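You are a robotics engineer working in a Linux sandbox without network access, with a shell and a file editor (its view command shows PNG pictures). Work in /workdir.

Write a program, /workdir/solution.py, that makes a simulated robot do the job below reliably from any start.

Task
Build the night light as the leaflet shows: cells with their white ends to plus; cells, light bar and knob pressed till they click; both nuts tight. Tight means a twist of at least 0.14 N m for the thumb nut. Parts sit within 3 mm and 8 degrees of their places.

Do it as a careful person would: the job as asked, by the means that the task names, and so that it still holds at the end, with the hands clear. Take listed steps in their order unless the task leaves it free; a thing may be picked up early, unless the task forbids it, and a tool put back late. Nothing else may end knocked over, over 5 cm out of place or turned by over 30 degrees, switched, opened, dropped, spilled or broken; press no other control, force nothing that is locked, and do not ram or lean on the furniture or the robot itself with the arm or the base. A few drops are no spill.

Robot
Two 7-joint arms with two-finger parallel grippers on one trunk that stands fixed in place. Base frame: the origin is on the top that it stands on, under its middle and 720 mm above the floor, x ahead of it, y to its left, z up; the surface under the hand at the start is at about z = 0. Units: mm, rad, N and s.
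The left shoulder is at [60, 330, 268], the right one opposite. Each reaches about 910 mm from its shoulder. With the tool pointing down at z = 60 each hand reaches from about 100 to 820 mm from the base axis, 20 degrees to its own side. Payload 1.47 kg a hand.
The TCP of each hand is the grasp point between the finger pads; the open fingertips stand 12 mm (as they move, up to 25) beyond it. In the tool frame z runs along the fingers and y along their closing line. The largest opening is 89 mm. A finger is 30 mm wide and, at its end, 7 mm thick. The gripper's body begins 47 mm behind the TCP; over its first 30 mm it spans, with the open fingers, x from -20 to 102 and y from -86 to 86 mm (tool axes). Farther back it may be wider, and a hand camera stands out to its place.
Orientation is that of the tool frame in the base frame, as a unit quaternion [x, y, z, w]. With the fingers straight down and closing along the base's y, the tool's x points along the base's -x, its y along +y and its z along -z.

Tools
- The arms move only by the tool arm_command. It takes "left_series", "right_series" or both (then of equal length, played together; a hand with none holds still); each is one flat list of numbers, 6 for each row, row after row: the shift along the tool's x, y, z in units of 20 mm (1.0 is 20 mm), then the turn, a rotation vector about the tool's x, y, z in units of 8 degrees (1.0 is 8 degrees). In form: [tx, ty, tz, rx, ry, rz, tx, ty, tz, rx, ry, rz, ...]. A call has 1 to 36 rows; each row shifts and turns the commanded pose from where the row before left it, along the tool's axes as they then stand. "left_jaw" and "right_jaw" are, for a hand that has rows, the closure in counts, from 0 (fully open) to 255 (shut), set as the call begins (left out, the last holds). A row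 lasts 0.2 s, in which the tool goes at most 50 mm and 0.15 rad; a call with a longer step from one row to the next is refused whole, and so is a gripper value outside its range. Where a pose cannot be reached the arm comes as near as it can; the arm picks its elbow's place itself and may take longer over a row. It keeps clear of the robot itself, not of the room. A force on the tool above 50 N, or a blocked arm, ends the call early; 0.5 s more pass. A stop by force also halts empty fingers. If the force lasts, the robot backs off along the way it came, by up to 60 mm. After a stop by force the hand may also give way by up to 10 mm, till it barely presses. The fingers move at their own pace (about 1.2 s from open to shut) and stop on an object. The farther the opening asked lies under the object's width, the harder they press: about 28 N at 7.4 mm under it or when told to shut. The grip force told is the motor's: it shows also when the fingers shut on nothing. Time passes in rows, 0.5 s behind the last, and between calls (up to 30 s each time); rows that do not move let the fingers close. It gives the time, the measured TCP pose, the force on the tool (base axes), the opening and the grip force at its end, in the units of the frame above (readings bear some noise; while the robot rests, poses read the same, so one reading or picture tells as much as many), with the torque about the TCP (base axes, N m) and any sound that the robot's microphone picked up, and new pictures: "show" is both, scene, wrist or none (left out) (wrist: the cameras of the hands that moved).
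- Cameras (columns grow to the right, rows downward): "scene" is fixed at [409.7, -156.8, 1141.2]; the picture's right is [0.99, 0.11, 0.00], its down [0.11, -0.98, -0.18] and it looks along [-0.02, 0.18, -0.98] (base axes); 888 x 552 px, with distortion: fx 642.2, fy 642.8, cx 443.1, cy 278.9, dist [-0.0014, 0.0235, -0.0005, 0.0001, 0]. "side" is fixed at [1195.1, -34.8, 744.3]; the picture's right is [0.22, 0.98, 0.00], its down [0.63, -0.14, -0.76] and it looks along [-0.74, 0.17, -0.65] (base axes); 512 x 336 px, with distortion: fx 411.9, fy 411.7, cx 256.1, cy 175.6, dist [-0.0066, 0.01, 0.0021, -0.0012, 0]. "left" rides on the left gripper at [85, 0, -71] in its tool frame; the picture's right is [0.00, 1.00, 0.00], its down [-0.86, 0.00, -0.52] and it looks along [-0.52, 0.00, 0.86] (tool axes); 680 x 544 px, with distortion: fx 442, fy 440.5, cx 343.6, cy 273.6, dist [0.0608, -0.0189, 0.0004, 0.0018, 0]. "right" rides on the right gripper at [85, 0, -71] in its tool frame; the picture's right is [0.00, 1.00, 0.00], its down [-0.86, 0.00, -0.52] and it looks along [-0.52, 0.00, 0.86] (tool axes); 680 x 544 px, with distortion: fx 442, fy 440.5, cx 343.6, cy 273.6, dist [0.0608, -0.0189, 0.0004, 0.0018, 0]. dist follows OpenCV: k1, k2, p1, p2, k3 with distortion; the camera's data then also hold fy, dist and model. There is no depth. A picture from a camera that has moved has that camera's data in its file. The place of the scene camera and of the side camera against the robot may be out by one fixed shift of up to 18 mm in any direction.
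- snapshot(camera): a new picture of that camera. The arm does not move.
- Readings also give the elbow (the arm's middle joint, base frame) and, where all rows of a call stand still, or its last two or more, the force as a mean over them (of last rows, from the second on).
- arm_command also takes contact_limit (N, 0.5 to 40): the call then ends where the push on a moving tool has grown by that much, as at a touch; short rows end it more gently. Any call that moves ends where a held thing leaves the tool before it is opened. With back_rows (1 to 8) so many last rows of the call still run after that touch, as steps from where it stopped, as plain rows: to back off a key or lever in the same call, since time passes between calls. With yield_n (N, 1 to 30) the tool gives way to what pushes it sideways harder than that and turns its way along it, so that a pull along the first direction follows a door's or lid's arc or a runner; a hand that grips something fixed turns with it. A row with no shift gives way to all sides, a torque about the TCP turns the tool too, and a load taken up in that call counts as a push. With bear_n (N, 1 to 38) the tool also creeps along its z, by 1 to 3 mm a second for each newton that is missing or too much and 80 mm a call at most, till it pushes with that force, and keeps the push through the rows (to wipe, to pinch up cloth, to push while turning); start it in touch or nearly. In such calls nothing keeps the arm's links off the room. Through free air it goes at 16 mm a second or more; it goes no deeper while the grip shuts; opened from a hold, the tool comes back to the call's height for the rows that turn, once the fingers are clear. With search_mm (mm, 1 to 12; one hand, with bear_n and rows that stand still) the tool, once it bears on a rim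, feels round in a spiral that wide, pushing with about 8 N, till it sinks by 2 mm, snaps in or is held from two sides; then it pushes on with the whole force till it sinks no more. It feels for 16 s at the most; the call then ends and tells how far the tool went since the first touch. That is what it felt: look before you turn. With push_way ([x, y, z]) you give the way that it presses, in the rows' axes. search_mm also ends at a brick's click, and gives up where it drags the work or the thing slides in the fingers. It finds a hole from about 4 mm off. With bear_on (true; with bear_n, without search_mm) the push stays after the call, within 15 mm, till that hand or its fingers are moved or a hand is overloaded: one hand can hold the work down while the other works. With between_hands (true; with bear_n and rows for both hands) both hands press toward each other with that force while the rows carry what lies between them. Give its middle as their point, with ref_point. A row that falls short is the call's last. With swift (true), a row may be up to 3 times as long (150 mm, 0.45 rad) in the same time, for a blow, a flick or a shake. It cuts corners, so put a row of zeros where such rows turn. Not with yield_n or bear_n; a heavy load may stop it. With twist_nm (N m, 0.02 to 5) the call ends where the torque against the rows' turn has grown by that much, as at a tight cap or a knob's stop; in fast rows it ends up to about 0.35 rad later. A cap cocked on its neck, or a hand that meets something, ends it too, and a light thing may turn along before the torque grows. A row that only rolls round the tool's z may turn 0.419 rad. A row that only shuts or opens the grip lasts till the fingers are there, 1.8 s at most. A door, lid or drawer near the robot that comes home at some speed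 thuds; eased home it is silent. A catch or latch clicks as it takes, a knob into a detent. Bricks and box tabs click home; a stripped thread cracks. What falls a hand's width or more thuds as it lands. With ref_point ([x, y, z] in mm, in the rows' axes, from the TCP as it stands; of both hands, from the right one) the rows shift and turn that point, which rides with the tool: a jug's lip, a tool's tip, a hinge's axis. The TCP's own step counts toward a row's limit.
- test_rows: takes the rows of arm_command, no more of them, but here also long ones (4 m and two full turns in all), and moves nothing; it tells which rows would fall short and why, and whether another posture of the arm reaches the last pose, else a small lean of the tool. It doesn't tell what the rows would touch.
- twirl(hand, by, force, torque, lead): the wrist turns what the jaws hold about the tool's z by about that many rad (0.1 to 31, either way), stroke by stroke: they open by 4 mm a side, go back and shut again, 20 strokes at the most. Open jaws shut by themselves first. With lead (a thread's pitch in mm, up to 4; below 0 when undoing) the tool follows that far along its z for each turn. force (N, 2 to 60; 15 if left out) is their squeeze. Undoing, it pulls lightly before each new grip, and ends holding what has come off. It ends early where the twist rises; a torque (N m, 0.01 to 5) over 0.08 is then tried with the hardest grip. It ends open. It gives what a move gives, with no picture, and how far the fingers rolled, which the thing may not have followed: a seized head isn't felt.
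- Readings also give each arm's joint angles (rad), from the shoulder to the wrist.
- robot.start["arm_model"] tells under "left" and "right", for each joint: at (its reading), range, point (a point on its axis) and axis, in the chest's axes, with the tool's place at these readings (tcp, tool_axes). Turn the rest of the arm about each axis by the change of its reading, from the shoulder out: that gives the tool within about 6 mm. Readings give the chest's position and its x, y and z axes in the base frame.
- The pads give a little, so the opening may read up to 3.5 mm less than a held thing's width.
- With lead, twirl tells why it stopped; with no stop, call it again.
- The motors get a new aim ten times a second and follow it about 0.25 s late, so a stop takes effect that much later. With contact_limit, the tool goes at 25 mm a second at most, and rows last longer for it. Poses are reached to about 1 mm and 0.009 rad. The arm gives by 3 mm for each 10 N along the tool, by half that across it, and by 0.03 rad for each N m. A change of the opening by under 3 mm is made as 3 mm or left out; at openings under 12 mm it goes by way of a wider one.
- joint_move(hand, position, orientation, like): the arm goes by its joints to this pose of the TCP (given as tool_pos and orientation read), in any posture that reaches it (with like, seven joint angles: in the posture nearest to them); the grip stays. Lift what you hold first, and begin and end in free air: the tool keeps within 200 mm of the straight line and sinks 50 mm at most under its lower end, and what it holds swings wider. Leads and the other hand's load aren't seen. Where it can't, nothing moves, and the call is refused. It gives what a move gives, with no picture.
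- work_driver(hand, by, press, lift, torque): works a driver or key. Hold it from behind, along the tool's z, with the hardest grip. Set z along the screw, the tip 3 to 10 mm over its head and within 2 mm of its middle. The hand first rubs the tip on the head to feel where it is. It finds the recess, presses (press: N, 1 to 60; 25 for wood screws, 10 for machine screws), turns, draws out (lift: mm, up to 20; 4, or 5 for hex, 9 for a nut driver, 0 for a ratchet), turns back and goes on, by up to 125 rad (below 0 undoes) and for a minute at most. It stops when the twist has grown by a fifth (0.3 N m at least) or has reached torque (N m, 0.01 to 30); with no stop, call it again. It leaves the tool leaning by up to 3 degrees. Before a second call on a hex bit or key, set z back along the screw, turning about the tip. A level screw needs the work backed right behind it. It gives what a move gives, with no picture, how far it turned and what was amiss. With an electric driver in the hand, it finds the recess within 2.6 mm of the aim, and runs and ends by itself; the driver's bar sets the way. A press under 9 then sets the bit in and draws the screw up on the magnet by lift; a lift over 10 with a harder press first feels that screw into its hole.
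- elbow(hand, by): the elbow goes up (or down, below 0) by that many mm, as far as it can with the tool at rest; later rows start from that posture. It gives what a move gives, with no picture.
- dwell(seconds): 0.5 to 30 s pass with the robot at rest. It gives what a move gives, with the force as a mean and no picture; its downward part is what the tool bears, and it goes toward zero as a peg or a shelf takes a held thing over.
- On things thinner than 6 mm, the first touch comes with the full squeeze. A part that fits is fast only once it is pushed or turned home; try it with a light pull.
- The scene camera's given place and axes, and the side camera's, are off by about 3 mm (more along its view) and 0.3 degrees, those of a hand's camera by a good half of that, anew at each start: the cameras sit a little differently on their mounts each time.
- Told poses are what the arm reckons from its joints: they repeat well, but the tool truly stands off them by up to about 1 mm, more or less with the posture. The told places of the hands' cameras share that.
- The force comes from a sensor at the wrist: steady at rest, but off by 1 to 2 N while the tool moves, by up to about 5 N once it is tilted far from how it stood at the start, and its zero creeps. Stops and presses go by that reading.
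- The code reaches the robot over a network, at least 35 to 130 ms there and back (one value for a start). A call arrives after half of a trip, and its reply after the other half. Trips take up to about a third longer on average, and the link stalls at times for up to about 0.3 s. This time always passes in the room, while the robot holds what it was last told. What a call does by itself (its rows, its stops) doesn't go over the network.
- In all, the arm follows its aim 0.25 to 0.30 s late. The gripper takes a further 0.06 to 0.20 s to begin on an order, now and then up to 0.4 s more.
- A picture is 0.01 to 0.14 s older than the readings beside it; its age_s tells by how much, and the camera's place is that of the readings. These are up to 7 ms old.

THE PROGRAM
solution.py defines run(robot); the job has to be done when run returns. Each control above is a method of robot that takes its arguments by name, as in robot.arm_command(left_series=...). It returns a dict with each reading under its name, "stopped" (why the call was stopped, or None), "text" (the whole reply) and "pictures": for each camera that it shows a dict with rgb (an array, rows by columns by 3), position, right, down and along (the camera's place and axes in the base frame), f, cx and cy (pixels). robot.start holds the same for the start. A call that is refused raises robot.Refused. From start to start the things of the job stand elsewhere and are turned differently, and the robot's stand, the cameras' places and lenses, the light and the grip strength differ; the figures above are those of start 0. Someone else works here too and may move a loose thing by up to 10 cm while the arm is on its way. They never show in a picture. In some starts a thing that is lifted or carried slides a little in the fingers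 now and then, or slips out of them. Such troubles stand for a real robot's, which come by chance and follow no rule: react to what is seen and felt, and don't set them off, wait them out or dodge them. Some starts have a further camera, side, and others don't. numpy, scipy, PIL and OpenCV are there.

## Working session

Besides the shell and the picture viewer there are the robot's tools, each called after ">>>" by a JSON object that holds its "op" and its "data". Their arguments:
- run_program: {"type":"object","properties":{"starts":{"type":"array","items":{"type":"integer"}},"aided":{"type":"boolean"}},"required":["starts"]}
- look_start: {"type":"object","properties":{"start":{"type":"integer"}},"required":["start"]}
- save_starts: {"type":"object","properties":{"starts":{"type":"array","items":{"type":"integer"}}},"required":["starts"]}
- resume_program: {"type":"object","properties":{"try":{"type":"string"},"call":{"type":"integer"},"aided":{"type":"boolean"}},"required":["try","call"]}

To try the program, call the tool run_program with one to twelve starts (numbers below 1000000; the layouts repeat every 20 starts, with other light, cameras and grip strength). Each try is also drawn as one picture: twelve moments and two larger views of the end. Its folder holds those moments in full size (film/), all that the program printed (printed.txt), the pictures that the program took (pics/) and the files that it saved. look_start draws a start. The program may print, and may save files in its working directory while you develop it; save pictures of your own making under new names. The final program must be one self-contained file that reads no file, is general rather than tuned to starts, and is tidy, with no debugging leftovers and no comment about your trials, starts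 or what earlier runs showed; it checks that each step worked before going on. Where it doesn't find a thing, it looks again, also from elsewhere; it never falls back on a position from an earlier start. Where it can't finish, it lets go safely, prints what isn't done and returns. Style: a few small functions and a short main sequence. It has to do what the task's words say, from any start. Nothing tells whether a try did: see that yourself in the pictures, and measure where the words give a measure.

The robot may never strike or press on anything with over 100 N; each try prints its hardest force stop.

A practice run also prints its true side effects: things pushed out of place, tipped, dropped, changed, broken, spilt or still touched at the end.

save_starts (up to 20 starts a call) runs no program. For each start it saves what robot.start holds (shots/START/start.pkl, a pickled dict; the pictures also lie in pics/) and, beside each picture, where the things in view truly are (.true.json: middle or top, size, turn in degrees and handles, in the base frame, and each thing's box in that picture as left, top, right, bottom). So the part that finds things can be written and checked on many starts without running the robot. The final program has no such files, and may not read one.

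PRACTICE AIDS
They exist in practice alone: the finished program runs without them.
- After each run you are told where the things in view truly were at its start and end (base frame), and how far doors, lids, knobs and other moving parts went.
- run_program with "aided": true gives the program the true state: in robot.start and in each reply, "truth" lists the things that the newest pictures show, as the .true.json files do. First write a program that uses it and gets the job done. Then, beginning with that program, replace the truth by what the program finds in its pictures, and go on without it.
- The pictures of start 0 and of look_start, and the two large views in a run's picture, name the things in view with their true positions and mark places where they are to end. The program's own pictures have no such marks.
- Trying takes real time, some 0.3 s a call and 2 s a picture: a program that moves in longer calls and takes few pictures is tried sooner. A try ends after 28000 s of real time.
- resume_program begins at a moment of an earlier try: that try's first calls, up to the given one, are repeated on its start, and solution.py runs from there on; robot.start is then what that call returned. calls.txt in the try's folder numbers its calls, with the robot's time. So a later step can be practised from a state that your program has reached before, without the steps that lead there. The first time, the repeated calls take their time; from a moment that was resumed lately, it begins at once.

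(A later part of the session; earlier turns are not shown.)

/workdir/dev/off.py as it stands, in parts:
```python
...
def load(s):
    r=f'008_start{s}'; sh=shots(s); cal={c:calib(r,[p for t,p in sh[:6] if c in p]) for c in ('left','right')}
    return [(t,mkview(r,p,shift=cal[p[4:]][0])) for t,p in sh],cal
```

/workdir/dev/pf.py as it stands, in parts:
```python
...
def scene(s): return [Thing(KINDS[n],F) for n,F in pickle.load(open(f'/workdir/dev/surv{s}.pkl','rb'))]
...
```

```bash
cd /workdir; cat truth.py; python truth.py | cut -c1-900; python - <<'E'
import pickle
s=pickle.load(open('shots/12/start.pkl','rb'))
print([k for k in s])
import pprint; pprint.pprint(s['arm_model'],width=200,compact=True)
print(s['text'])
E
```

```text
import json,glob,pickle
def truth(s):
    out={}
    for f in glob.glob(f'shots/{s}/pics/*.true.json'):
        for t in json.load(open(f))['things']:
            out[(t['name'],tuple(t['centre']))]=t
    return sorted(out.values(),key=lambda t:t['name'])
if __name__=='__main__':
  for s in range(20):
    d=pickle.load(open(f'shots/{s}/start.pkl','rb'))
    print('==',s,list(d['pictures']),d['left_tool_pos'],d['right_tool_pos'],d['chest position'],d['pictures']['scene']['position'])
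    for t in truth(s):
        print('   ',t['name'],t['centre'],t['size'],t['yaw'],t['tilt'],t['foot_top_z'],{k:v for k,v in t.items() if k not in('name','centre','size','yaw','tilt','foot_top_z','box')} or '')
== 0 ['scene', 'right', 'left', 'side'] [390.4, 556.1, 315.5] [380.1, -264.1, 325.7] [0.0, -0.2, 268.1] [ 409.7 -156.8 1141.2]
    battery cell [170.0, -201.0, 7.0] [49.0, 14.0, 14.0] -79.0 0 [0.0, 14.0] 
    battery cell [520.0, -135.0, 7.0] [49.0, 14.0, 14.0] -138.0 18 [-2.0, 16.0] 
    dimmer knob [154.0, -62.0, 18.0] [22.0, 21.0, 16.0] 86.0 0 [10.0, 26.0] 
    forest panel [627.0, 89.0, 38.0] [100.0, 4.0, 56.0] 46.0 1 [10.0, 66.0] 
    light bar [291.0, -244.0, 18.0] [140.0, 36.0, 14.0] -121.0 10 [-2.0, 37.0] 
    mountain panel [579.0, 161.0, 52.0] [100.0, 4.0, 83.0] 45.0 0 [10.0, 94.0] 
    night light base [438.0, -14.0, 39.0] [190.0, 94.0, 58.0] 45.0 0 [10.0, 68.0] 
    night light kit board [417.0, 7.0, 14.0] [600.0, 320.0, 27.0] 45.0 0 [0.0, 27.0] 
    slotted cover [314.0, 89.0, 29.0] [190.0, 58.0, 38.0] 39.0 0 [10.0, 48.0] 
    sun panel [641.0, 285.0, 8.0] [100.0, 4.0, 116.0] 71.0 90 [0.0, 16.0] 
    thumb nut [209.0, -131.0, 29.0] [22.0, 21.0, 14.0] 45.0 0 [22.0, 36.0] 
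    thumb nut [255.0, -85.0, 29.0] [22.0, 21.0, 14.0] 45.0 0 [22.0, 36.0] 
== 1 ['scene', 'right', 'left', 'side'] [418.9, 196.9, 258.5] [376.2, -109.5, 340.2] [-0.1, 0.0, 268.0] [1047.2  610.3  394. ]
    battery cell [477.0, -242.0, 7.0] [49.0, 14.0, 14.0] 126.0 18 [-2.0, 16.0] 
    battery cell [529.0, -143.0, 17.0] [49.0, 14.0, 14.0] 178.0 0 [10.0, 24.0] 
    dimmer knob [331.0, -103.0, 18.0] [22.0, 21.0, 16.0] 8.0 0 [10.0, 26.0] 
    forest panel [580.0, 305.0, 38.0] [100.0, 4.0, 56.0] 90.0 0 [10.0, 66.0] 
    light bar [551.0, -51.0, 21.0] [140.0, 36.0, 14.0] 162.0 1 [13.0, 29.0] 
    mountain panel [495.0, 305.0, 52.0] [100.0, 4.0, 83.0] 90.0 0 [10.0, 94.0] 
    night light base [520.0, 100.0, 39.0] [190.0, 94.0, 58.0] 90.0 0 [10.0, 68.0] 
    night light kit board [490.0, 100.0, 14.0] [600.0, 320.0, 27.0] 90.0 0 [0.0, 27.0] 
    night light leaflet [172.0, -12.0, 133.0] [420.0, 193.0, 265.0] 94.0 0 [0.0, 265.0] 
    slotted cover [413.0, 87.0, 29.0] [190.0, 58.0, 38.0] -100.0 0 [10.0, 48.0] 
    sun panel [408.0, 305.0, 68.0] [100.0, 4.0, 116.0] 90.0 1 [10.0, 127.0] 
    thumb nut [440.0, -145.0, 29.0] [22.0, 21.0, 14.0] 90.0 0 [22.0, 36.0] 
    thumb nut [440.0, -80.0, 29.0] [22.0, 21.0, 14.0] 90.0 0 [22.0, 36.0] 
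== 2 ['scene', 'right', 'left', 'side'] [443.1, 135.0, 273.4] [550.1, -331.0, 273.8] [0.0, 0.2, 267.9] [1180.9  296.3  367.8]
    battery cell [194.0, -252.0, 7.0] [49.0, 14.0, 14.0] -152.0 0 [0.0, 14.0] 
    battery cell [83.0, -167.0, 7.0] [49.0, 14.0, 14.0] 137.0 107 [-2.0, 16.0] 
    dimmer knob [425.0, -226.0, 12.0] [22.0, 21.0, 16.0] -166.0 33 [-2.0, 27.0] 
    forest panel [626.0, 88.0, 38.0] [100.0, 4.0, 56.0] 45.0 0 [10.0, 66.0] 
    light bar [329.0, -254.0, 20.0] [140.0, 36.0, 14.0] -11.0 13 [-3.0, 42.0] 
    mountain panel [566.0, 148.0, 52.0] [100.0, 4.0, 83.0] 45.0 0 [10.0, 94.0] 
    night light base [438.0, -14.0, 39.0] [190.0, 94.0, 58.0] 45.0 0 [10.0, 68.0] 
    night light kit board [417.0, 7.0, 14.0] [600.0, 320.0, 27.0] 45.0 0 [0.0, 27.0] 
    night light leaflet [257.0, 278.0, 133.0] [420.0, 193.0, 265.0] 44.0 0 [0.0, 265.0] 
    slotted cover [359.0, 115.0, 29.0] [190.0, 58.0, 38.0] -123.0 0 [10.0, 48.0] 
    sun panel [505.0, 210.0, 68.0] [100.0, 4.0, 116.0] 45.0 1 [10.0, 127.0] 
    thumb nut [209.0, -131.0, 29.0] [22.0, 21.0, 14.0] 45.0 0 [22.0, 36.0] 
    thumb nut [255.0, -85.0, 29.0] [22.0, 21.0, 14.0] 45.0 0 [22.0, 36.0] 
== 3 ['scene', 'right', 'left', 'side'] [441.7, 137.6, 273.7] [549.8, -330.8, 273.9] [-0.2, 0.0, 267.9] [1229.6   39.1  423.9]
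    battery cell [177.0, -214.0, 7.0] [49.0, 14.0, 14.0] 84.0 18 [-2.0, 16.0] 
    battery cell [161.0, -85.0, 17.0] [49.0, 14.0, 14.0] -24.0 116 [8.0, 26.0] 
    dimmer knob [496.0, -132.0, 18.0] [22.0, 21.0, 16.0] -64.0 0 [10.0, 26.0] 
    forest panel [626.0, 88.0, 38.0] [100.0, 4.0, 56.0] 45.0 0 [10.0, 66.0] 
    light bar [311.0, -249.0, 20.0] [140.0, 36.0, 14.0] -137.0 11 [-1.0, 40.0] 
    mountain panel [566.0, 148.0, 52.0] [100.0, 4.0, 83.0] 45.0 0 [10.0, 94.0] 
    night light base [438.0, -14.0, 39.0] [190.0, 94.0, 58.0] 45.0 0 [10.0, 68.0] 
    night light kit board [417.0, 7.0, 14.0] [600.0, 320.0, 27.0] 45.0 0 [0.0, 27.0] 
    night light leaflet [255.0, 277.0, 133.0] [420.0, 193.0, 265.0] 42.0 0 [0.0, 265.0] 
    slotted cover [343.0, 81.0, 29.0] [190.0, 58.0, 38.0] 45.0 0 [10.0, 48.0] 
    sun panel [505.0, 210.0, 68.0] [100.0, 4.0, 116.0] 45.0 1 [10.0, 127.0] 
    thumb nut [209.0, -131.0, 29.0] [22.0, 21.0, 14.0] 45.0 0 [22.0, 36.0] 
    thumb nut [255.0, -85.0, 29.0] [22.0, 21.0, 14.0] 45.0 0 [22.0, 36.0] 
== 4 ['scene', 'right', 'left', 'side'] [436.3, 154.7, 251.1] [549.5, -329.9, 251.1] [0.0, 0.0, 268.0] [1231.   -71.9  497.5]
    battery cell [167.0, -295.0, 7.0] [49.0, 14.0, 14.0] 137.0 164 [-1.0, 16.0] 
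    battery cell [167.0, -179.0, 14.0] [49.0, 14.0, 14.0] -131.0 39 [-3.0, 31.0] 
    dimmer knob [246.0, 17.0, 18.0] [22.0, 21.0, 16.0] 43.0 0 [10.0, 26.0] 
    forest panel [626.0, 88.0, 38.0] [100.0, 4.0, 56.0] 45.0 0 [10.0, 66.0] 
    light bar [373.0, -149.0, 18.0] [140.0, 36.0, 14.0] -57.0 24 [4.0, 32.0] 
    mountain panel [566.0, 148.0, 52.0] [100.0, 4.0, 83.0] 45.0 0 [10.0, 94.0] 
    night light base [438.0, -14.0, 39.0] [190.0, 94.0, 58.0] 45.0 0 [10.0, 68.0] 
    night light kit board [417.0, 7.0, 14.0] [600.0, 320.0, 27.0] 45.0 0 [0.0, 27.0] 
    night light leaflet [271.0, 297.0, 133.0] [420.0, 193.0, 265.0] 46.0 0 [0.0, 265.0] 
    slotted cover [347.0, 105.0, 29.0] [190.0, 58.0, 38.0] -138.0 0 [10.0, 48.0] 
    sun panel [505.0, 210.0, 68.0] [100.0, 4.0, 116.0] 45.0 1 [10.0, 127.0] 
    thumb nut [209.0, -131.0, 29.0] [22.0, 21.0, 14.0] 45.0 0 [22.0, 36.0] 
    thumb nut [255.0, -85.0, 29.0] [22.0, 21.0, 14.0] 45.0 0 [22.0, 36.0] 
== 5 ['scene', 'right', 'left', 'side'] [446.7, 120.7, 288.7] [328.6, -214.1, 356.8] [0.0, 0.0, 268.0] [795.4 683.5 386.5]
    battery cell [527.0, -338.0, 7.0] [49.0, 14.0, 14.0] -25.0 0 [0.0, 14.0] 
    battery cell [380.0, -164.0, 17.0] [49.0, 14.0, 14.0] -35.0 0 [10.0, 24.0] 
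    dimmer knob [663.0, -213.0, 11.0] [22.0, 21.0, 16.0] -98.0 90 [-3.0, 24.0] 
    forest panel [580.0, 205.0, 38.0] [100.0, 4.0, 56.0] 90.0 0 [10.0, 66.0] 
    light bar [535.0, -162.0, 19.0] [140.0, 36.0, 14.0] -169.0 26 [4.0, 34.0] 
    mountain panel [495.0, 205.0, 52.0] [100.0, 4.0, 83.0] 90.0 0 [10.0, 94.0] 
    night light base [520.0, 0.0, 39.0] [190.0, 94.0, 58.0] 90.0 0 [10.0, 68.0] 
    night light kit board [490.0, 0.0, 14.0] [600.0, 320.0, 27.0] 90.0 0 [0.0, 27.0] 
    night light leaflet [181.0, -31.0, 133.0] [420.0, 193.0, 265.0] 94.0 0 [0.0, 265.0] 
    slotted cover [367.0, 35.0, 29.0] [190.0, 58.0, 38.0] 106.0 0 [10.0, 48.0] 
    sun panel [410.0, 205.0, 68.0] [100.0, 4.0, 116.0] 90.0 0 [10.0, 127.0] 
    thumb nut [440.0, -245.0, 29.0] [22.0, 21.0, 14.0] 90.0 0 [22.0, 36.0] 
    thumb nut [440.0, -180.0, 29.0] [22.0, 21.0, 14.0] 90.0 0 [22.0, 36.0] 
== 6 ['scene', 'right', 'left', 'side'] [442.4, 272.8, 340.4] [373.6, -117.9, 298.9] [0.0, 0.1, 268.0] [ 948.7 -594.2  383.4]
    battery cell [529.0, -153.0, 17.0] [49.0, 14.0, 14.0] 86.0 108 [8.0, 26.0] 
    battery cell [612.0, -181.0, 17.0] [49.0, 14.0, 14.0] 10.0 144 [7.0, 27.0] 
    dimmer knob [440.0, -211.0, 8.0] [22.0, 21.0, 16.0] -132.0 0 [0.0, 16.0] 
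    forest panel [580.0, 305.0, 38.0] [100.0, 4.0, 56.0] 90.0 0 [10.0, 66.0] 
    light bar [590.0, -105.0, 20.0] [140.0, 36.0, 14.0] 90.0 0 [13.0, 27.0] 
    mountain panel [495.0, 305.0, 52.0] [100.0, 4.0, 83.0] 90.0 0 [10.0, 94.0] 
    night light base [520.0, 100.0, 39.0] [190.0, 94.0, 58.0] 90.0 0 [10.0, 68.0] 
    night light kit board [490.0, 100.0, 14.0] [600.0, 320.0, 27.0] 90.0 0 [0.0, 27.0] 
    night light leaflet [196.0, 67.0, 133.0] [420.0, 193.0, 265.0] 88.0 0 [0.0, 265.0] 
    slotted cover [385.0, 100.0, 29.0] [190.0, 58.0, 38.0] 90.0 0 [10.0, 48.0] 
    sun panel [408.0, 305.0, 68.0] [100.0, 4.0, 116.0] 90.0 1 [10.0, 127.0] 
    thumb nut [440.0, -145.0, 29.0] [22.0, 21.0, 14.0] 90.0 0 [22.0, 36.0] 
    thumb nut [440.0, -80.0, 29.0] [22.0, 21.0, 14.0] 90.0 0 [22.0, 36.0] 
== 7 ['scene', 'right', 'left', 'side'] [383.8, 76.8, 346.3] [398.8, -235.6, 340.0] [0.1, -0.1, 268.2] [760.  695.7 366.4]
    battery cell [468.0, -343.0, 7.0] [49.0, 14.0, 14.0] -154.0 0 [0.0, 14.0] 
    battery cell [365.0, -216.0, 17.0] [49.0, 14.0, 14.0] -77.0 126 [7.0, 27.0] 
    dimmer knob [553.0, -208.0, 18.0] [22.0, 21.0, 16.0] -80.0 0 [10.0, 26.0] 
    forest panel [580.0, 205.0, 38.0] [100.0, 4.0, 56.0] 90.0 0 [10.0, 66.0] 
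    light bar [613.0, -155.0, 18.0] [140.0, 36.0, 14.0] -86.0 28 [4.0, 33.0] 
    mountain panel [495.0, 205.0, 52.0] [100.0, 4.0, 83.0] 90.0 0 [10.0, 94.0] 
    night light base [520.0, 0.0, 39.0] [190.0, 94.0, 58.0] 90.0 0 [10.0, 68.0] 
    night light kit board [490.0, 0.0, 14.0] [600.0, 320.0, 27.0] 90.0 0 [0.0, 27.0] 
    night light leaflet [176.0, -37.0, 133.0] [420.0, 193.0, 265.0] 89.0 0 [0.0, 265.0] 
    slotted cover [374.0, -31.0, 29.0] [190.0, 58.0, 38.0] 68.0 0 [10.0, 48.0] 
    sun panel [408.0, 205.0, 68.0] [100.0, 4.0, 116.0] 90.0 1 [10.0, 127.0] 
    thumb nut [440.0, -245.0, 29.0] [22.0, 21.0, 14.0] 90.0 0 [22.0, 36.0] 
    thumb nut [440.0, -180.0, 29.0] [22.0, 21.0, 14.0] 90.0 0 [22.0, 36.0] 
== 8 ['scene', 'right', 'left', 'side'] [410.4, 213.9, 298.8] [380.3, -93.4, 289.5] [-0.0, -0.1, 268.0] [ 701.6 -683.7  492.2]
    battery cell [527.0, -157.0, 17.0] [49.0, 14.0, 14.0] 111.0 72 [8.0, 26.0] 
    battery cell [352.0, -101.0, 17.0] [49.0, 14.0, 14.0] 140.0 95 [10.0, 25.0] 
    dimmer knob [316.0, 193.0, 11.0] [22.0, 21.0, 16.0] -91.0 90 [-4.0, 25.0] 
    forest panel [580.0, 305.0, 38.0] [100.0, 4.0, 56.0] 90.0 0 [10.0, 66.0] 
    light bar [644.0, 115.0, 17.0] [140.0, 36.0, 14.0] 93.0 0 [10.0, 24.0] 
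    mountain panel [495.0, 305.0, 52.0] [100.0, 4.0, 83.0] 90.0 0 [10.0, 94.0] 
    night light base [520.0, 100.0, 39.0] [190.0, 94.0, 58.0] 90.0 0 [10.0, 68.0] 
    night light kit board [490.0, 100.0, 14.0] [600.0, 320.0, 27.0] 90.0 0 [0.0, 27.0] 
    night light leaflet [171.0, 5.0, 133.0] [420.0, 193.0, 265.0] 92.0 0 [0.0, 265.0] 
    slotted cover [385.0, 100.0, 29.0] [190.0, 58.0, 38.0] 90.0 0 [10.0, 48.0] 
    sun panel [408.0, 305.0, 68.0] [100.0, 4.0, 116.0] 90.0 1 [10.0, 127.0] 
    thumb nut [440.0, -145.0, 29.0] [22.0, 21.0, 14.0] 90.0 0 [22.0, 36.0] 
    thumb nut [440.0, -80.0, 29.0] [22.0, 21.0, 14.0] 90.0 0 [22.0, 36.0] 
== 9 ['scene', 'right', 'left', 'side'] [375.7, 109.6, 345.5] [388.8, -250.7, 282.8] [-0.0, -0.0, 267.9] [ 900.2 -770.3  372.7]
    battery cell [479.0, -324.0, 7.0] [49.0, 14.0, 14.0] -148.0 0 [0.0, 14.0] 
    battery cell [381.0, -307.0, 15.0] [49.0, 14.0, 14.0] 98.0 65 [-2.0, 32.0] 
    dimmer knob [567.0, -272.0, 18.0] [22.0, 21.0, 16.0] 157.0 0 [10.0, 26.0] 
    forest panel [580.0, 205.0, 38.0] [100.0, 4.0, 56.0] 90.0 0 [10.0, 66.0] 
    light bar [627.0, -160.0, 17.0] [140.0, 36.0, 14.0] -78.0 22 [4.0, 30.0] 
    mountain panel [495.0, 205.0, 52.0] [100.0, 4.0, 83.0] 90.0 0 [10.0, 94.0] 
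    night light base [520.0, 0.0, 39.0] [190.0, 94.0, 58.0] 90.0 0 [10.0, 68.0] 
    night light kit board [490.0, 0.0, 14.0] [600.0, 320.0, 27.0] 90.0 0 [0.0, 27.0] 
    night light leaflet [204.0, 33.0, 133.0] [420.0, 193.0, 265.0] 87.0 0 [0.0, 265.0] 
    slotted cover [385.0, 0.0, 29.0] [190.0, 58.0, 38.0] 90.0 0 [10.0, 48.0] 
    sun panel [408.0, 205.0, 68.0] [100.0, 4.0, 116.0] 90.0 1 [10.0, 127.0] 
    thumb nut [440.0, -245.0, 29.0] [22.0, 21.0, 14.0] 90.0 0 [22.0, 36.0] 
    thumb nut [440.0, -180.0, 29.0] [22.0, 21.0, 14.0] 90.0 0 [22.0, 36.0] 
== 10 ['scene', 'right', 'left', 'side'] [443.1, 132.9, 280.5] [549.9, -330.6, 280.8] [0.1, -0.0, 267.8] [1253.7   42.6  412.1]
    battery cell [256.0, -174.0, 17.0] [49.0, 14.0, 14.0] 23.0 18 [8.0, 26.0] 
    battery cell [323.0, 188.0, 7.0] [49.0, 14.0, 14.0] 70.0 68 [-2.0, 16.0] 
    dimmer knob [375.0, 34.0, 18.0] [22.0, 21.0, 16.0] -96.0 0 [10.0, 26.0] 
    forest panel [661.0, 124.0, 38.0] [100.0, 4.0, 56.0] 45.0 0 [10.0, 66.0] 
    light bar [442.0, -169.0, 17.0] [140.0, 36.0, 14.0] 145.0 9 [-1.0, 34.0] 
    mountain panel [601.0, 184.0, 52.0] [100.0, 4.0, 83.0] 45.0 0 [10.0, 94.0] 
    night light base [474.0, 21.0, 39.0] [190.0, 94.0, 58.0] 45.0 0 [10.0, 68.0] 
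    night light kit board [453.0, 42.0, 14.0] [600.0, 320.0, 27.0] 45.0 0 [0.0, 27.0] 
    night light leaflet [213.0, 234.0, 133.0] [420.0, 193.0, 265.0] 47.0 0 [0.0, 265.0] 
    slotted cover [540.0, -64.0, 29.0] [190.0, 58.0, 38.0] -126.0 0 [10.0, 48.0] 
    sun panel [540.0, 245.0, 68.0] [100.0, 4.0, 116.0] 45.0 1 [10.0, 127.0] 
    thumb nut [244.0, -95.0, 29.0] [22.0, 21.0, 14.0] 45.0 0 [22.0, 36.0] 
    thumb nut [290.0, -49.0, 29.0] [22.0, 21.0, 14.0] 45.0 0 [22.0, 36.0] 
== 11 ['scene', 'right', 'left', 'side'] [431.8, 165.9, 274.8] [424.2, -185.1, 305.3] [0.0, -0.0, 267.9] [ 934.7 -615.   502. ]
    battery cell [488.0, -215.0, 7.0] [49.0, 14.0, 14.0] 176.0 0 [0.0, 14.0] 
    battery cell [573.0, -111.0, 17.0] [49.0, 14.0, 14.0] -116.0 151 [8.0, 26.0] 
    dimmer knob [378.0, -215.0, 8.0] [22.0, 21.0, 16.0] -162.0 0 [0.0, 16.0] 
    forest panel [580.0, 305.0, 38.0] [100.0, 4.0, 56.0] 90.0 0 [10.0, 66.0] 
    light bar [638.0, -187.0, 12.0] [140.0, 36.0, 14.0] -178.0 4 [0.0, 25.0] 
    mountain panel [495.0, 305.0, 52.0] [100.0, 4.0, 83.0] 90.0 0 [10.0, 94.0] 
    night light base [520.0, 100.0, 39.0] [190.0, 94.0, 58.0] 90.0 0 [10.0, 68.0] 
    night light kit board [490.0, 100.0, 14.0] [600.0, 320.0, 27.0] 90.0 0 [0.0, 27.0] 
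    night light leaflet [195.0, 58.0, 133.0] [420.0, 193.0, 265.0] 91.0 0 [0.0, 265.0] 
    slotted cover [385.0, 100.0, 29.0] [190.0, 58.0, 38.0] 90.0 0 [10.0, 48.0] 
    sun panel [408.0, 305.0, 68.0] [100.0, 4.0, 116.0] 90.0 1 [10.0, 127.0] 
    thumb nut [440.0, -145.0, 29.0] [22.0, 21.0, 14.0] 90.0 0 [22.0, 36.0] 
    thumb nut [440.0, -80.0, 29.0] [22.0, 21.0, 14.0] 90.0 0 [22.0, 36.0] 
== 12 ['scene', 'right', 'left', 'side'] [447.0, 292.5, 264.0] [433.4, -163.1, 277.7] [0.1, -0.1, 268.0] [1080.7 -548.1  393.7]
    battery cell [473.0, -215.0, 7.0] [49.0, 14.0, 14.0] -174.0 0 [0.0, 14.0] 
    battery cell [691.0, -139.0, 7.0] [49.0, 14.0, 14.0] -91.0 82 [-1.0, 15.0] 
    dimmer knob [349.0, -108.0, 18.0] [22.0, 21.0, 16.0] 125.0 0 [10.0, 26.0] 
    forest panel [580.0, 305.0, 38.0] [100.0, 4.0, 56.0] 90.0 0 [10.0, 66.0] 
    light bar [653.0, 120.0, 12.0] [140.0, 36.0, 14.0] 54.0 4 [0.0, 25.0] 
    mountain panel [495.0, 305.0, 52.0] [100.0, 4.0, 83.0] 90.0 0 [10.0, 94.0] 
    night light base [520.0, 100.0, 39.0] [190.0, 94.0, 58.0] 90.0 0 [10.0, 68.0] 
    night light kit board [490.0, 100.0, 14.0] [600.0, 320.0, 27.0] 90.0 0 [0.0, 27.0] 
    night light leaflet [204.0, 47.0, 133.0] [420.0, 193.0, 265.0] 89.0 0 [0.0, 265.0] 
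    slotted cover [385.0, 100.0, 29.0] [190.0, 58.0, 38.0] 90.0 0 [10.0, 48.0] 
    sun panel [408.0, 305.0, 68.0] [100.0, 4.0, 116.0] 90.0 1 [10.0, 127.0] 
    thumb nut [440.0, -145.0, 29.0] [22.0, 21.0, 14.0] 90.0 0 [22.0, 36.0] 
    thumb nut [440.0, -80.0, 29.0] [22.0, 21.0, 14.0] 90.0 0 [22.0, 36.0] 
== 13 ['scene', 'right', 'left', 'side'] [430.3, 170.3, 282.0] [550.0, -330.7, 281.5] [0.1, 0.1, 268.0] [1146.7  322.8  411.6]
    battery cell [161.0, -218.0, 7.0] [49.0, 14.0, 14.0] 79.0 0 [0.0, 14.0] 
    battery cell [317.0, -152.0, 17.0] [49.0, 14.0, 14.0] 2.0 97 [9.0, 25.0] 
    dimmer knob [313.0, -288.0, 18.0] [22.0, 21.0, 16.0] -42.0 0 [10.0, 26.0] 
    forest panel [626.0, 88.0, 38.0] [100.0, 4.0, 56.0] 45.0 0 [10.0, 66.0] 
    light bar [506.0, -129.0, 12.0] [140.0, 36.0, 14.0] 85.0 4 [0.0, 25.0] 
    mountain panel [566.0, 148.0, 52.0] [100.0, 4.0, 83.0] 45.0 0 [10.0, 94.0] 
    night light base [438.0, -14.0, 39.0] [190.0, 94.0, 58.0] 45.0 0 [10.0, 68.0] 
    night light kit board [417.0, 7.0, 14.0] [600.0, 320.0, 27.0] 45.0 0 [0.0, 27.0] 
    night light leaflet [218.0, 236.0, 133.0] [420.0, 193.0, 265.0] 51.0 0 [0.0, 265.0] 
    slotted cover [343.0, 81.0, 29.0] [190.0, 58.0, 38.0] 45.0 0 [10.0, 48.0] 
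    sun panel [505.0, 210.0, 68.0] [100.0, 4.0, 116.0] 45.0 1 [10.0, 127.0] 
    thumb nut [209.0, -131.0, 29.0] [22.0, 21.0, 14.0] 45.0 0 [22.0, 36.0] 
    thumb nut [255.0, -85.0, 29.0] [22.0, 21.0, 14.0] 45.0 0 [22.0, 36.0] 
== 14 ['scene', 'right', 'left', 'side'] [366.0, 139.8, 332.2] [549.7, -331.2, 215.8] [-0.1, 0.0, 268.2] [1325.2   -8.3  321.6]
    battery cell [183.0, -212.0, 12.0] [49.0, 14.0, 14.0] 25.0 24 [-2.0, 26.0] 
    battery cell [148.0, -199.0, 7.0] [49.0, 14.0, 14.0] -4.0 54 [-3.0, 17.0] 
    dimmer knob [101.0, -63.0, 11.0] [22.0, 21.0, 16.0] -136.0 90 [0.0, 21.0] 
    forest panel [626.0, 88.0, 38.0] [100.0, 4.0, 56.0] 45.0 0 [10.0, 66.0] 
    light bar [396.0, -183.0, 17.0] [140.0, 36.0, 14.0] -63.0 24 [4.0, 31.0] 
    mountain panel [566.0, 148.0, 52.0] [100.0, 4.0, 83.0] 45.0 0 [10.0, 94.0] 
    night light base [438.0, -14.0, 39.0] [190.0, 94.0, 58.0] 45.0 0 [10.0, 68.0] 
    night light kit board [417.0, 7.0, 14.0] [600.0, 320.0, 27.0] 45.0 0 [0.0, 27.0] 
    night light leaflet [294.0, 316.0, 133.0] [420.0, 193.0, 265.0] 51.0 0 [0.0, 265.0] 
    slotted cover [331.0, 57.0, 29.0] [190.0, 58.0, 38.0] 63.0 0 [10.0, 48.0] 
    sun panel [505.0, 210.0, 68.0] [100.0, 4.0, 116.0] 45.0 1 [10.0, 127.0] 
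    thumb nut [209.0, -131.0, 29.0] [22.0, 21.0, 14.0] 45.0 0 [22.0, 36.0] 
    thumb nut [255.0, -85.0, 29.0] [22.0, 21.0, 14.0] 45.0 0 [22.0, 36.0] 
== 15 ['scene', 'right', 'left', 'side'] [455.8, 79.4, 260.7] [549.6, -329.8, 261.3] [0.1, 0.1, 268.0] [ 231.7 -862.7  314.2]
    battery cell [200.0, -216.0, 14.0] [49.0, 14.0, 14.0] -149.0 97 [-1.0, 28.0] 
    battery cell [441.0, -225.0, 12.0] [49.0, 14.0, 14.0] -25.0 63 [-2.0, 27.0] 
    dimmer knob [209.0, 38.0, 13.0] [22.0, 21.0, 16.0] -39.0 39 [-1.0, 27.0] 
    forest panel [626.0, 88.0, 38.0] [100.0, 4.0, 56.0] 45.0 0 [10.0, 66.0] 
    light bar [282.0, -294.0, 7.0] [140.0, 36.0, 14.0] -44.0 22 [-6.0, 20.0] 
    mountain panel [566.0, 148.0, 52.0] [100.0, 4.0, 83.0] 45.0 0 [10.0, 94.0] 
    night light base [438.0, -14.0, 39.0] [190.0, 94.0, 58.0] 45.0 0 [10.0, 68.0] 
    night light kit board [417.0, 7.0, 14.0] [600.0, 320.0, 27.0] 45.0 0 [0.0, 27.0] 
    night light leaflet [218.0, 235.0, 133.0] [420.0, 193.0, 265.0] 46.0 0 [0.0, 265.0] 
    slotted cover [356.0, 98.0, 29.0] [190.0, 58.0, 38.0] 75.0 0 [10.0, 48.0] 
    sun panel [505.0, 210.0, 68.0] [100.0, 4.0, 116.0] 45.0 1 [10.0, 127.0] 
    thumb nut [209.0, -131.0, 29.0] [22.0, 21.0, 14.0] 45.0 0 [22.0, 36.0] 
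    thumb nut [255.0, -85.0, 29.0] [22.0, 21.0, 14.0] 45.0 0 [22.0, 36.0] 
== 16 ['scene', 'right', 'left', 'side'] [367.0, 587.2, 310.8] [549.8, -330.5, 310.8] [-0.2, 0.1, 267.9] [  271.3 -1231.5   371.7]
    battery cell [193.0, -170.0, 7.0] [49.0, 14.0, 14.0] -106.0 0 [0.0, 14.0] 
    battery cell [610.0, 95.0, 17.0] [49.0, 14.0, 14.0] -48.0 157 [8.0, 26.0] 
    dimmer knob [276.0, -122.0, 18.0] [22.0, 21.0, 16.0] 124.0 0 [10.0, 26.0] 
    forest panel [661.0, 124.0, 38.0] [100.0, 4.0, 56.0] 45.0 0 [10.0, 66.0] 
    light bar [342.0, -199.0, 20.0] [140.0, 36.0, 14.0] -112.0 0 [13.0, 27.0] 
    mountain panel [601.0, 184.0, 52.0] [100.0, 4.0, 83.0] 45.0 0 [10.0, 94.0] 
    night light leaflet [279.0, 298.0, 133.0] [420.0, 193.0, 265.0] 46.0 0 [0.0, 265.0] 
    slotted cover [325.0, 99.0, 29.0] [190.0, 58.0, 38.0] -126.0 0 [10.0, 48.0] 
    sun panel [540.0, 245.0, 68.0] [100.0, 4.0, 116.0] 45.0 1 [10.0, 127.0] 
    thumb nut [244.0, -95.0, 29.0] [22.0, 21.0, 14.0] 45.0 0 [22.0, 36.0] 
    thumb nut [290.0, -49.0, 29.0] [22.0, 21.0, 14.0] 45.0 0 [22.0, 36.0] 
== 17 ['scene', 'right', 'left', 'side'] [382.2, 87.9, 341.3] [549.7, -330.6, 215.2] [0.1, 0.1, 268.0] [1233.7  119.4  510.5]
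    battery cell [215.0, -311.0, 7.0] [49.0, 14.0, 14.0] -3.0 41 [-3.0, 17.0] 
    battery cell [462.0, -157.0, 17.0] [49.0, 14.0, 14.0] 135.0 144 [7.0, 27.0] 
    dimmer knob [277.0, -152.0, 18.0] [22.0, 21.0, 16.0] 64.0 0 [10.0, 26.0] 
    forest panel [626.0, 88.0, 38.0] [100.0, 4.0, 56.0] 45.0 0 [10.0, 66.0] 
    light bar [417.0, -225.0, 12.0] [140.0, 36.0, 14.0] 80.0 4 [0.0, 25.0] 
    mountain panel [566.0, 148.0, 52.0] [100.0, 4.0, 83.0] 45.0 0 [10.0, 94.0] 
    night light base [438.0, -14.0, 39.0] [190.0, 94.0, 58.0] 45.0 0 [10.0, 68.0] 
    night light kit board [417.0, 7.0, 14.0] [600.0, 320.0, 27.0] 45.0 0 [0.0, 27.0] 
    night light leaflet [272.0, 295.0, 133.0] [420.0, 193.0, 265.0] 42.0 0 [0.0, 265.0] 
    slotted cover [337.0, 61.0, 29.0] [190.0, 58.0, 38.0] -148.0 0 [10.0, 48.0] 
    sun panel [505.0, 210.0, 68.0] [100.0, 4.0, 116.0] 45.0 1 [10.0, 127.0] 
    thumb nut [209.0, -131.0, 29.0] [22.0, 21.0, 14.0] 45.0 0 [22.0, 36.0] 
    thumb nut [255.0, -85.0, 29.0] [22.0, 21.0, 14.0] 45.0 0 [22.0, 36.0] 
== 18 ['scene', 'right', 'left', 'side'] [448.0, 232.6, 275.8] [550.1, -330.8, 276.3] [0.2, 0.1, 267.9] [1137.2  608.1  348.4]
    battery cell [508.0, -222.0, 12.0] [49.0, 14.0, 14.0] -92.0 13 [0.0, 24.0] 
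    battery cell [568.0, -135.0, 17.0] [49.0, 14.0, 14.0] -137.0 155 [8.0, 26.0] 
    dimmer knob [663.0, -4.0, 8.0] [22.0, 21.0, 16.0] 106.0 0 [0.0, 16.0] 
    forest panel [580.0, 305.0, 38.0] [100.0, 4.0, 56.0] 90.0 0 [10.0, 66.0] 
    light bar [669.0, 111.0, 12.0] [140.0, 36.0, 14.0] 113.0 4 [0.0, 25.0] 
    mountain panel [495.0, 305.0, 52.0] [100.0, 4.0, 83.0] 90.0 0 [10.0, 94.0] 
    night light base [520.0, 100.0, 39.0] [190.0, 94.0, 58.0] 90.0 0 [10.0, 68.0] 
    night light kit board [490.0, 100.0, 14.0] [600.0, 320.0, 27.0] 90.0 0 [0.0, 27.0] 
    night light leaflet [166.0, 7.0, 133.0] [420.0, 193.0, 265.0] 92.0 0 [0.0, 265.0] 
    slotted cover [385.0, 100.0, 29.0] [190.0, 58.0, 38.0] 90.0 0 [10.0, 48.0] 
    sun panel [409.0, 305.0, 68.0] [100.0, 4.0, 116.0] 90.0 1 [10.0, 127.0] 
    thumb nut [440.0, -145.0, 29.0] [22.0, 21.0, 14.0] 90.0 0 [22.0, 36.0] 
    thumb nut [440.0, -80.0, 29.0] [22.0, 21.0, 14.0] 90.0 0 [22.0, 36.0] 
== 19 ['scene', 'right', 'left', 'side'] [365.1, 142.2, 313.8] [420.4, -195.5, 266.3] [0.0, -0.1, 268.0] [1063.5 -514.9  491.5]
    battery cell [536.0, -238.0, 7.0] [49.0, 14.0, 14.0] -1.0 0 [0.0, 14.0] 
    battery cell [356.0, -122.0, 17.0] [49.0, 14.0, 14.0] 80.0 167 [9.0, 25.0] 
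    dimmer knob [640.0, -56.0, 18.0] [22.0, 21.0, 16.0] -38.0 0 [10.0, 26.0] 
    forest panel [580.0, 305.0, 38.0] [100.0, 4.0, 56.0] 90.0 0 [10.0, 66.0] 
    light bar [584.0, -152.0, 20.0] [140.0, 36.0, 14.0] -25.0 3 [10.0, 30.0] 
    mountain panel [495.0, 305.0, 52.0] [100.0, 4.0, 83.0] 90.0 0 [10.0, 94.0] 
    night light base [520.0, 100.0, 39.0] [190.0, 94.0, 58.0] 90.0 0 [10.0, 68.0] 
    night light kit board [490.0, 100.0, 14.0] [600.0, 320.0, 27.0] 90.0 0 [0.0, 27.0] 
    night light leaflet [190.0, 43.0, 133.0] [420.0, 193.0, 265.0] 86.0 0 [0.0, 265.0] 
    slotted cover [382.0, 75.0, 29.0] [190.0, 58.0, 38.0] 67.0 0 [10.0, 48.0] 
    sun panel [408.0, 305.0, 68.0] [100.0, 4.0, 116.0] 90.0 1 [10.0, 127.0] 
    thumb nut [440.0, -145.0, 29.0] [22.0, 21.0, 14.0] 90.0 0 [22.0, 36.0] 
    thumb nut [440.0, -80.0, 29.0] [22.0, 21.0, 14.0] 90.0 0 [22.0, 36.0] 
['stopped', 'text', 'clock', 'left_tool_pos', 'left_orientation', 'left_ft_force', 'left_moment', 'left_finger_gap', 'left_grasp_force', 'left_joint angles', 'left_elbow', 'right_tool_pos', 'right_orientation', 'right_ft_force', 'right_moment', 'right_finger_gap', 'right_grasp_force', 'right_joint angles', 'right_elbow', 'chest position', 'chest axes', 'pictures', 'arm_model']
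{'left': {'at': [1.3001, -0.60737, -0.98105, 2.20889, -0.50946, 1.33343, -2.59688],
          'axis': [[0.0, 0.0, -1.0], [0.9636, 0.2674, 0.0], [0.1526, -0.5499, -0.8212], [0.3534, 0.8063, -0.4743], [-0.8322, 0.5026, 0.2343], [0.5169, 0.856, -0.0002], [-0.0007, 0.0007, 1.0]],
          'point': [[60.0, 330.0, 0.0], [60.0, 330.0, 0.0], [15.3, 491.1, 240.6], [63.8, 479.7, 257.3], [381.9, 331.7, 242.8], [381.9, 331.7, 242.8], [447.0, 292.4, 145.9]],
          'range': [[-3.05433, 3.05433], [-2.02458, 2.05949], [-3.05433, 3.05433], [-0.05236, 3.15905], [-3.05433, 3.05433], [-1.65806, 3.10669], [-3.05433, 3.05433]],
          'slides': [False, False, False, False, False, False, False],
          'tcp': [447.1, 292.3, -3.9],
          'tool_axes': [[-1.0, -0.0014, -0.0007], [-0.0014, 1.0, -0.0007], [0.0007, -0.0007, -1.0]]},
 'right': {'at': [1.44601, -0.39287, -0.88663, 2.13, -0.31451, 1.28142, -2.45044],
           'axis': [[0.0, 0.0, 1.0], [-0.9922, 0.1245, 0.0], [-0.0476, -0.3798, 0.9238], [-0.538, 0.789, 0.2966], [0.7386, 0.6109, -0.2851], [-0.6373, 0.7706, 0.0002], [0.0001, 0.0003, -1.0]],
           'point': [[60.0, -330.0, 0.0], [60.0, -330.0, 0.0], [46.0, -441.3, 270.7], [90.2, -415.9, 283.4], [374.7, -211.8, 256.4], [374.7, -211.8, 256.4], [433.3, -163.4, 159.4]],
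           'range': [[-3.05433, 3.05433], [-2.02458, 2.05949], [-3.05433, 3.05433], [-0.05236, 3.15905], [-3.05433, 3.05433], [-1.65806, 3.10669], [-3.05433, 3.05433]],
           'slides': [False, False, False, False, False, False, False],
           'tcp': [433.3, -163.3, 9.6],
           'tool_axes': [[-1.0, 0.0002, -0.0001], [0.0002, 1.0, 0.0003], [0.0001, 0.0003, -1.0]]}}
clock: 0.0
left_tool_pos: [447.0, 292.5, 264.0]
left_orientation: [-0.001, 1.0, 0.0, 0.0]
left_ft_force: [0.0, 0.0, 0.0]
left_moment: [0.0, 0.0, 0.0]
left_finger_gap: 88.8
left_grasp_force: 0.1
left_joint angles: [1.3, -0.607, -0.981, 2.21, -0.51, 1.333, -2.597]
left_elbow: [64.1, 479.8, 524.9]
right_tool_pos: [433.4, -163.1, 277.7]
right_orientation: [0.0, 1.0, 0.0, 0.0]
right_ft_force: [0.0, 0.0, 0.0]
right_moment: [0.0, 0.0, 0.0]
right_finger_gap: 88.8
right_grasp_force: 0.0
right_joint angles: [1.447, -0.393, -0.887, 2.129, -0.314, 1.281, -2.45]
right_elbow: [89.9, -416.0, 550.9]
chest position: [0.1, -0.1, 268.0]
chest axes: [[1.0, 0.0004, 0.0], [-0.0004, 1.0, 0.0], [0.0, 0.0, 1.0]]
```

View /workdir/start0/pics/000_side.png

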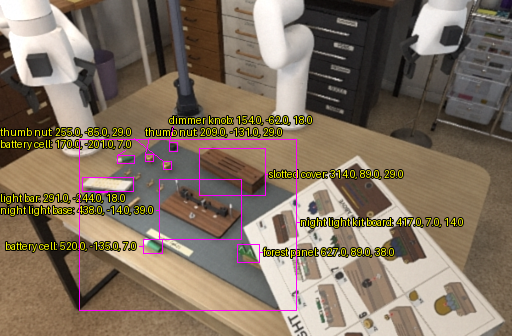

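View /workdir/start0/pics/000_scene.png

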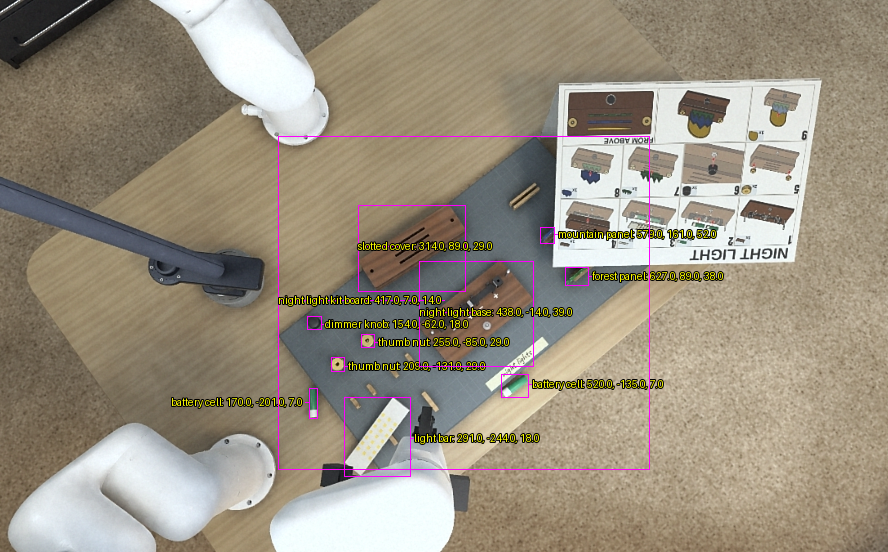

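```bash
cd /workdir; ls v; python - <<'E'
import cv2,numpy as np
im=cv2.imread('start0/pics/000_scene.png'); import glob
print(glob.glob('shots/0/pics/*'))
im=cv2.imread(glob.glob('shots/0/pics/*scene.png')[0])
c=im[70:275,545:830]; c=cv2.rotate(c,cv2.ROTATE_180); c=cv2.resize(c,None,fx=4,fy=4,interpolation=cv2.INTER_CUBIC); cv2.imwrite('v/leaf.png',c)
E
```

```text
a.png
b.png
bar.png
base.png
cell.png
cover.png
knob.png
leaf.png
m0.png
m1.png
m2.png
m3.png
m4.png
nut.png
o1.txt
['shots/0/pics/000_scene.png', 'shots/0/pics/000_left.json', 'shots/0/pics/000_left.png', 'shots/0/pics/000_side.true.json', 'shots/0/pics/000_scene.json', 'shots/0/pics/000_scene.true.json', 'shots/0/pics/000_right.true.json', 'shots/0/pics/000_right.png', 'shots/0/pics/000_left.true.json', 'shots/0/pics/000_side.json', 'shots/0/pics/000_right.json', 'shots/0/pics/000_side.png']
```

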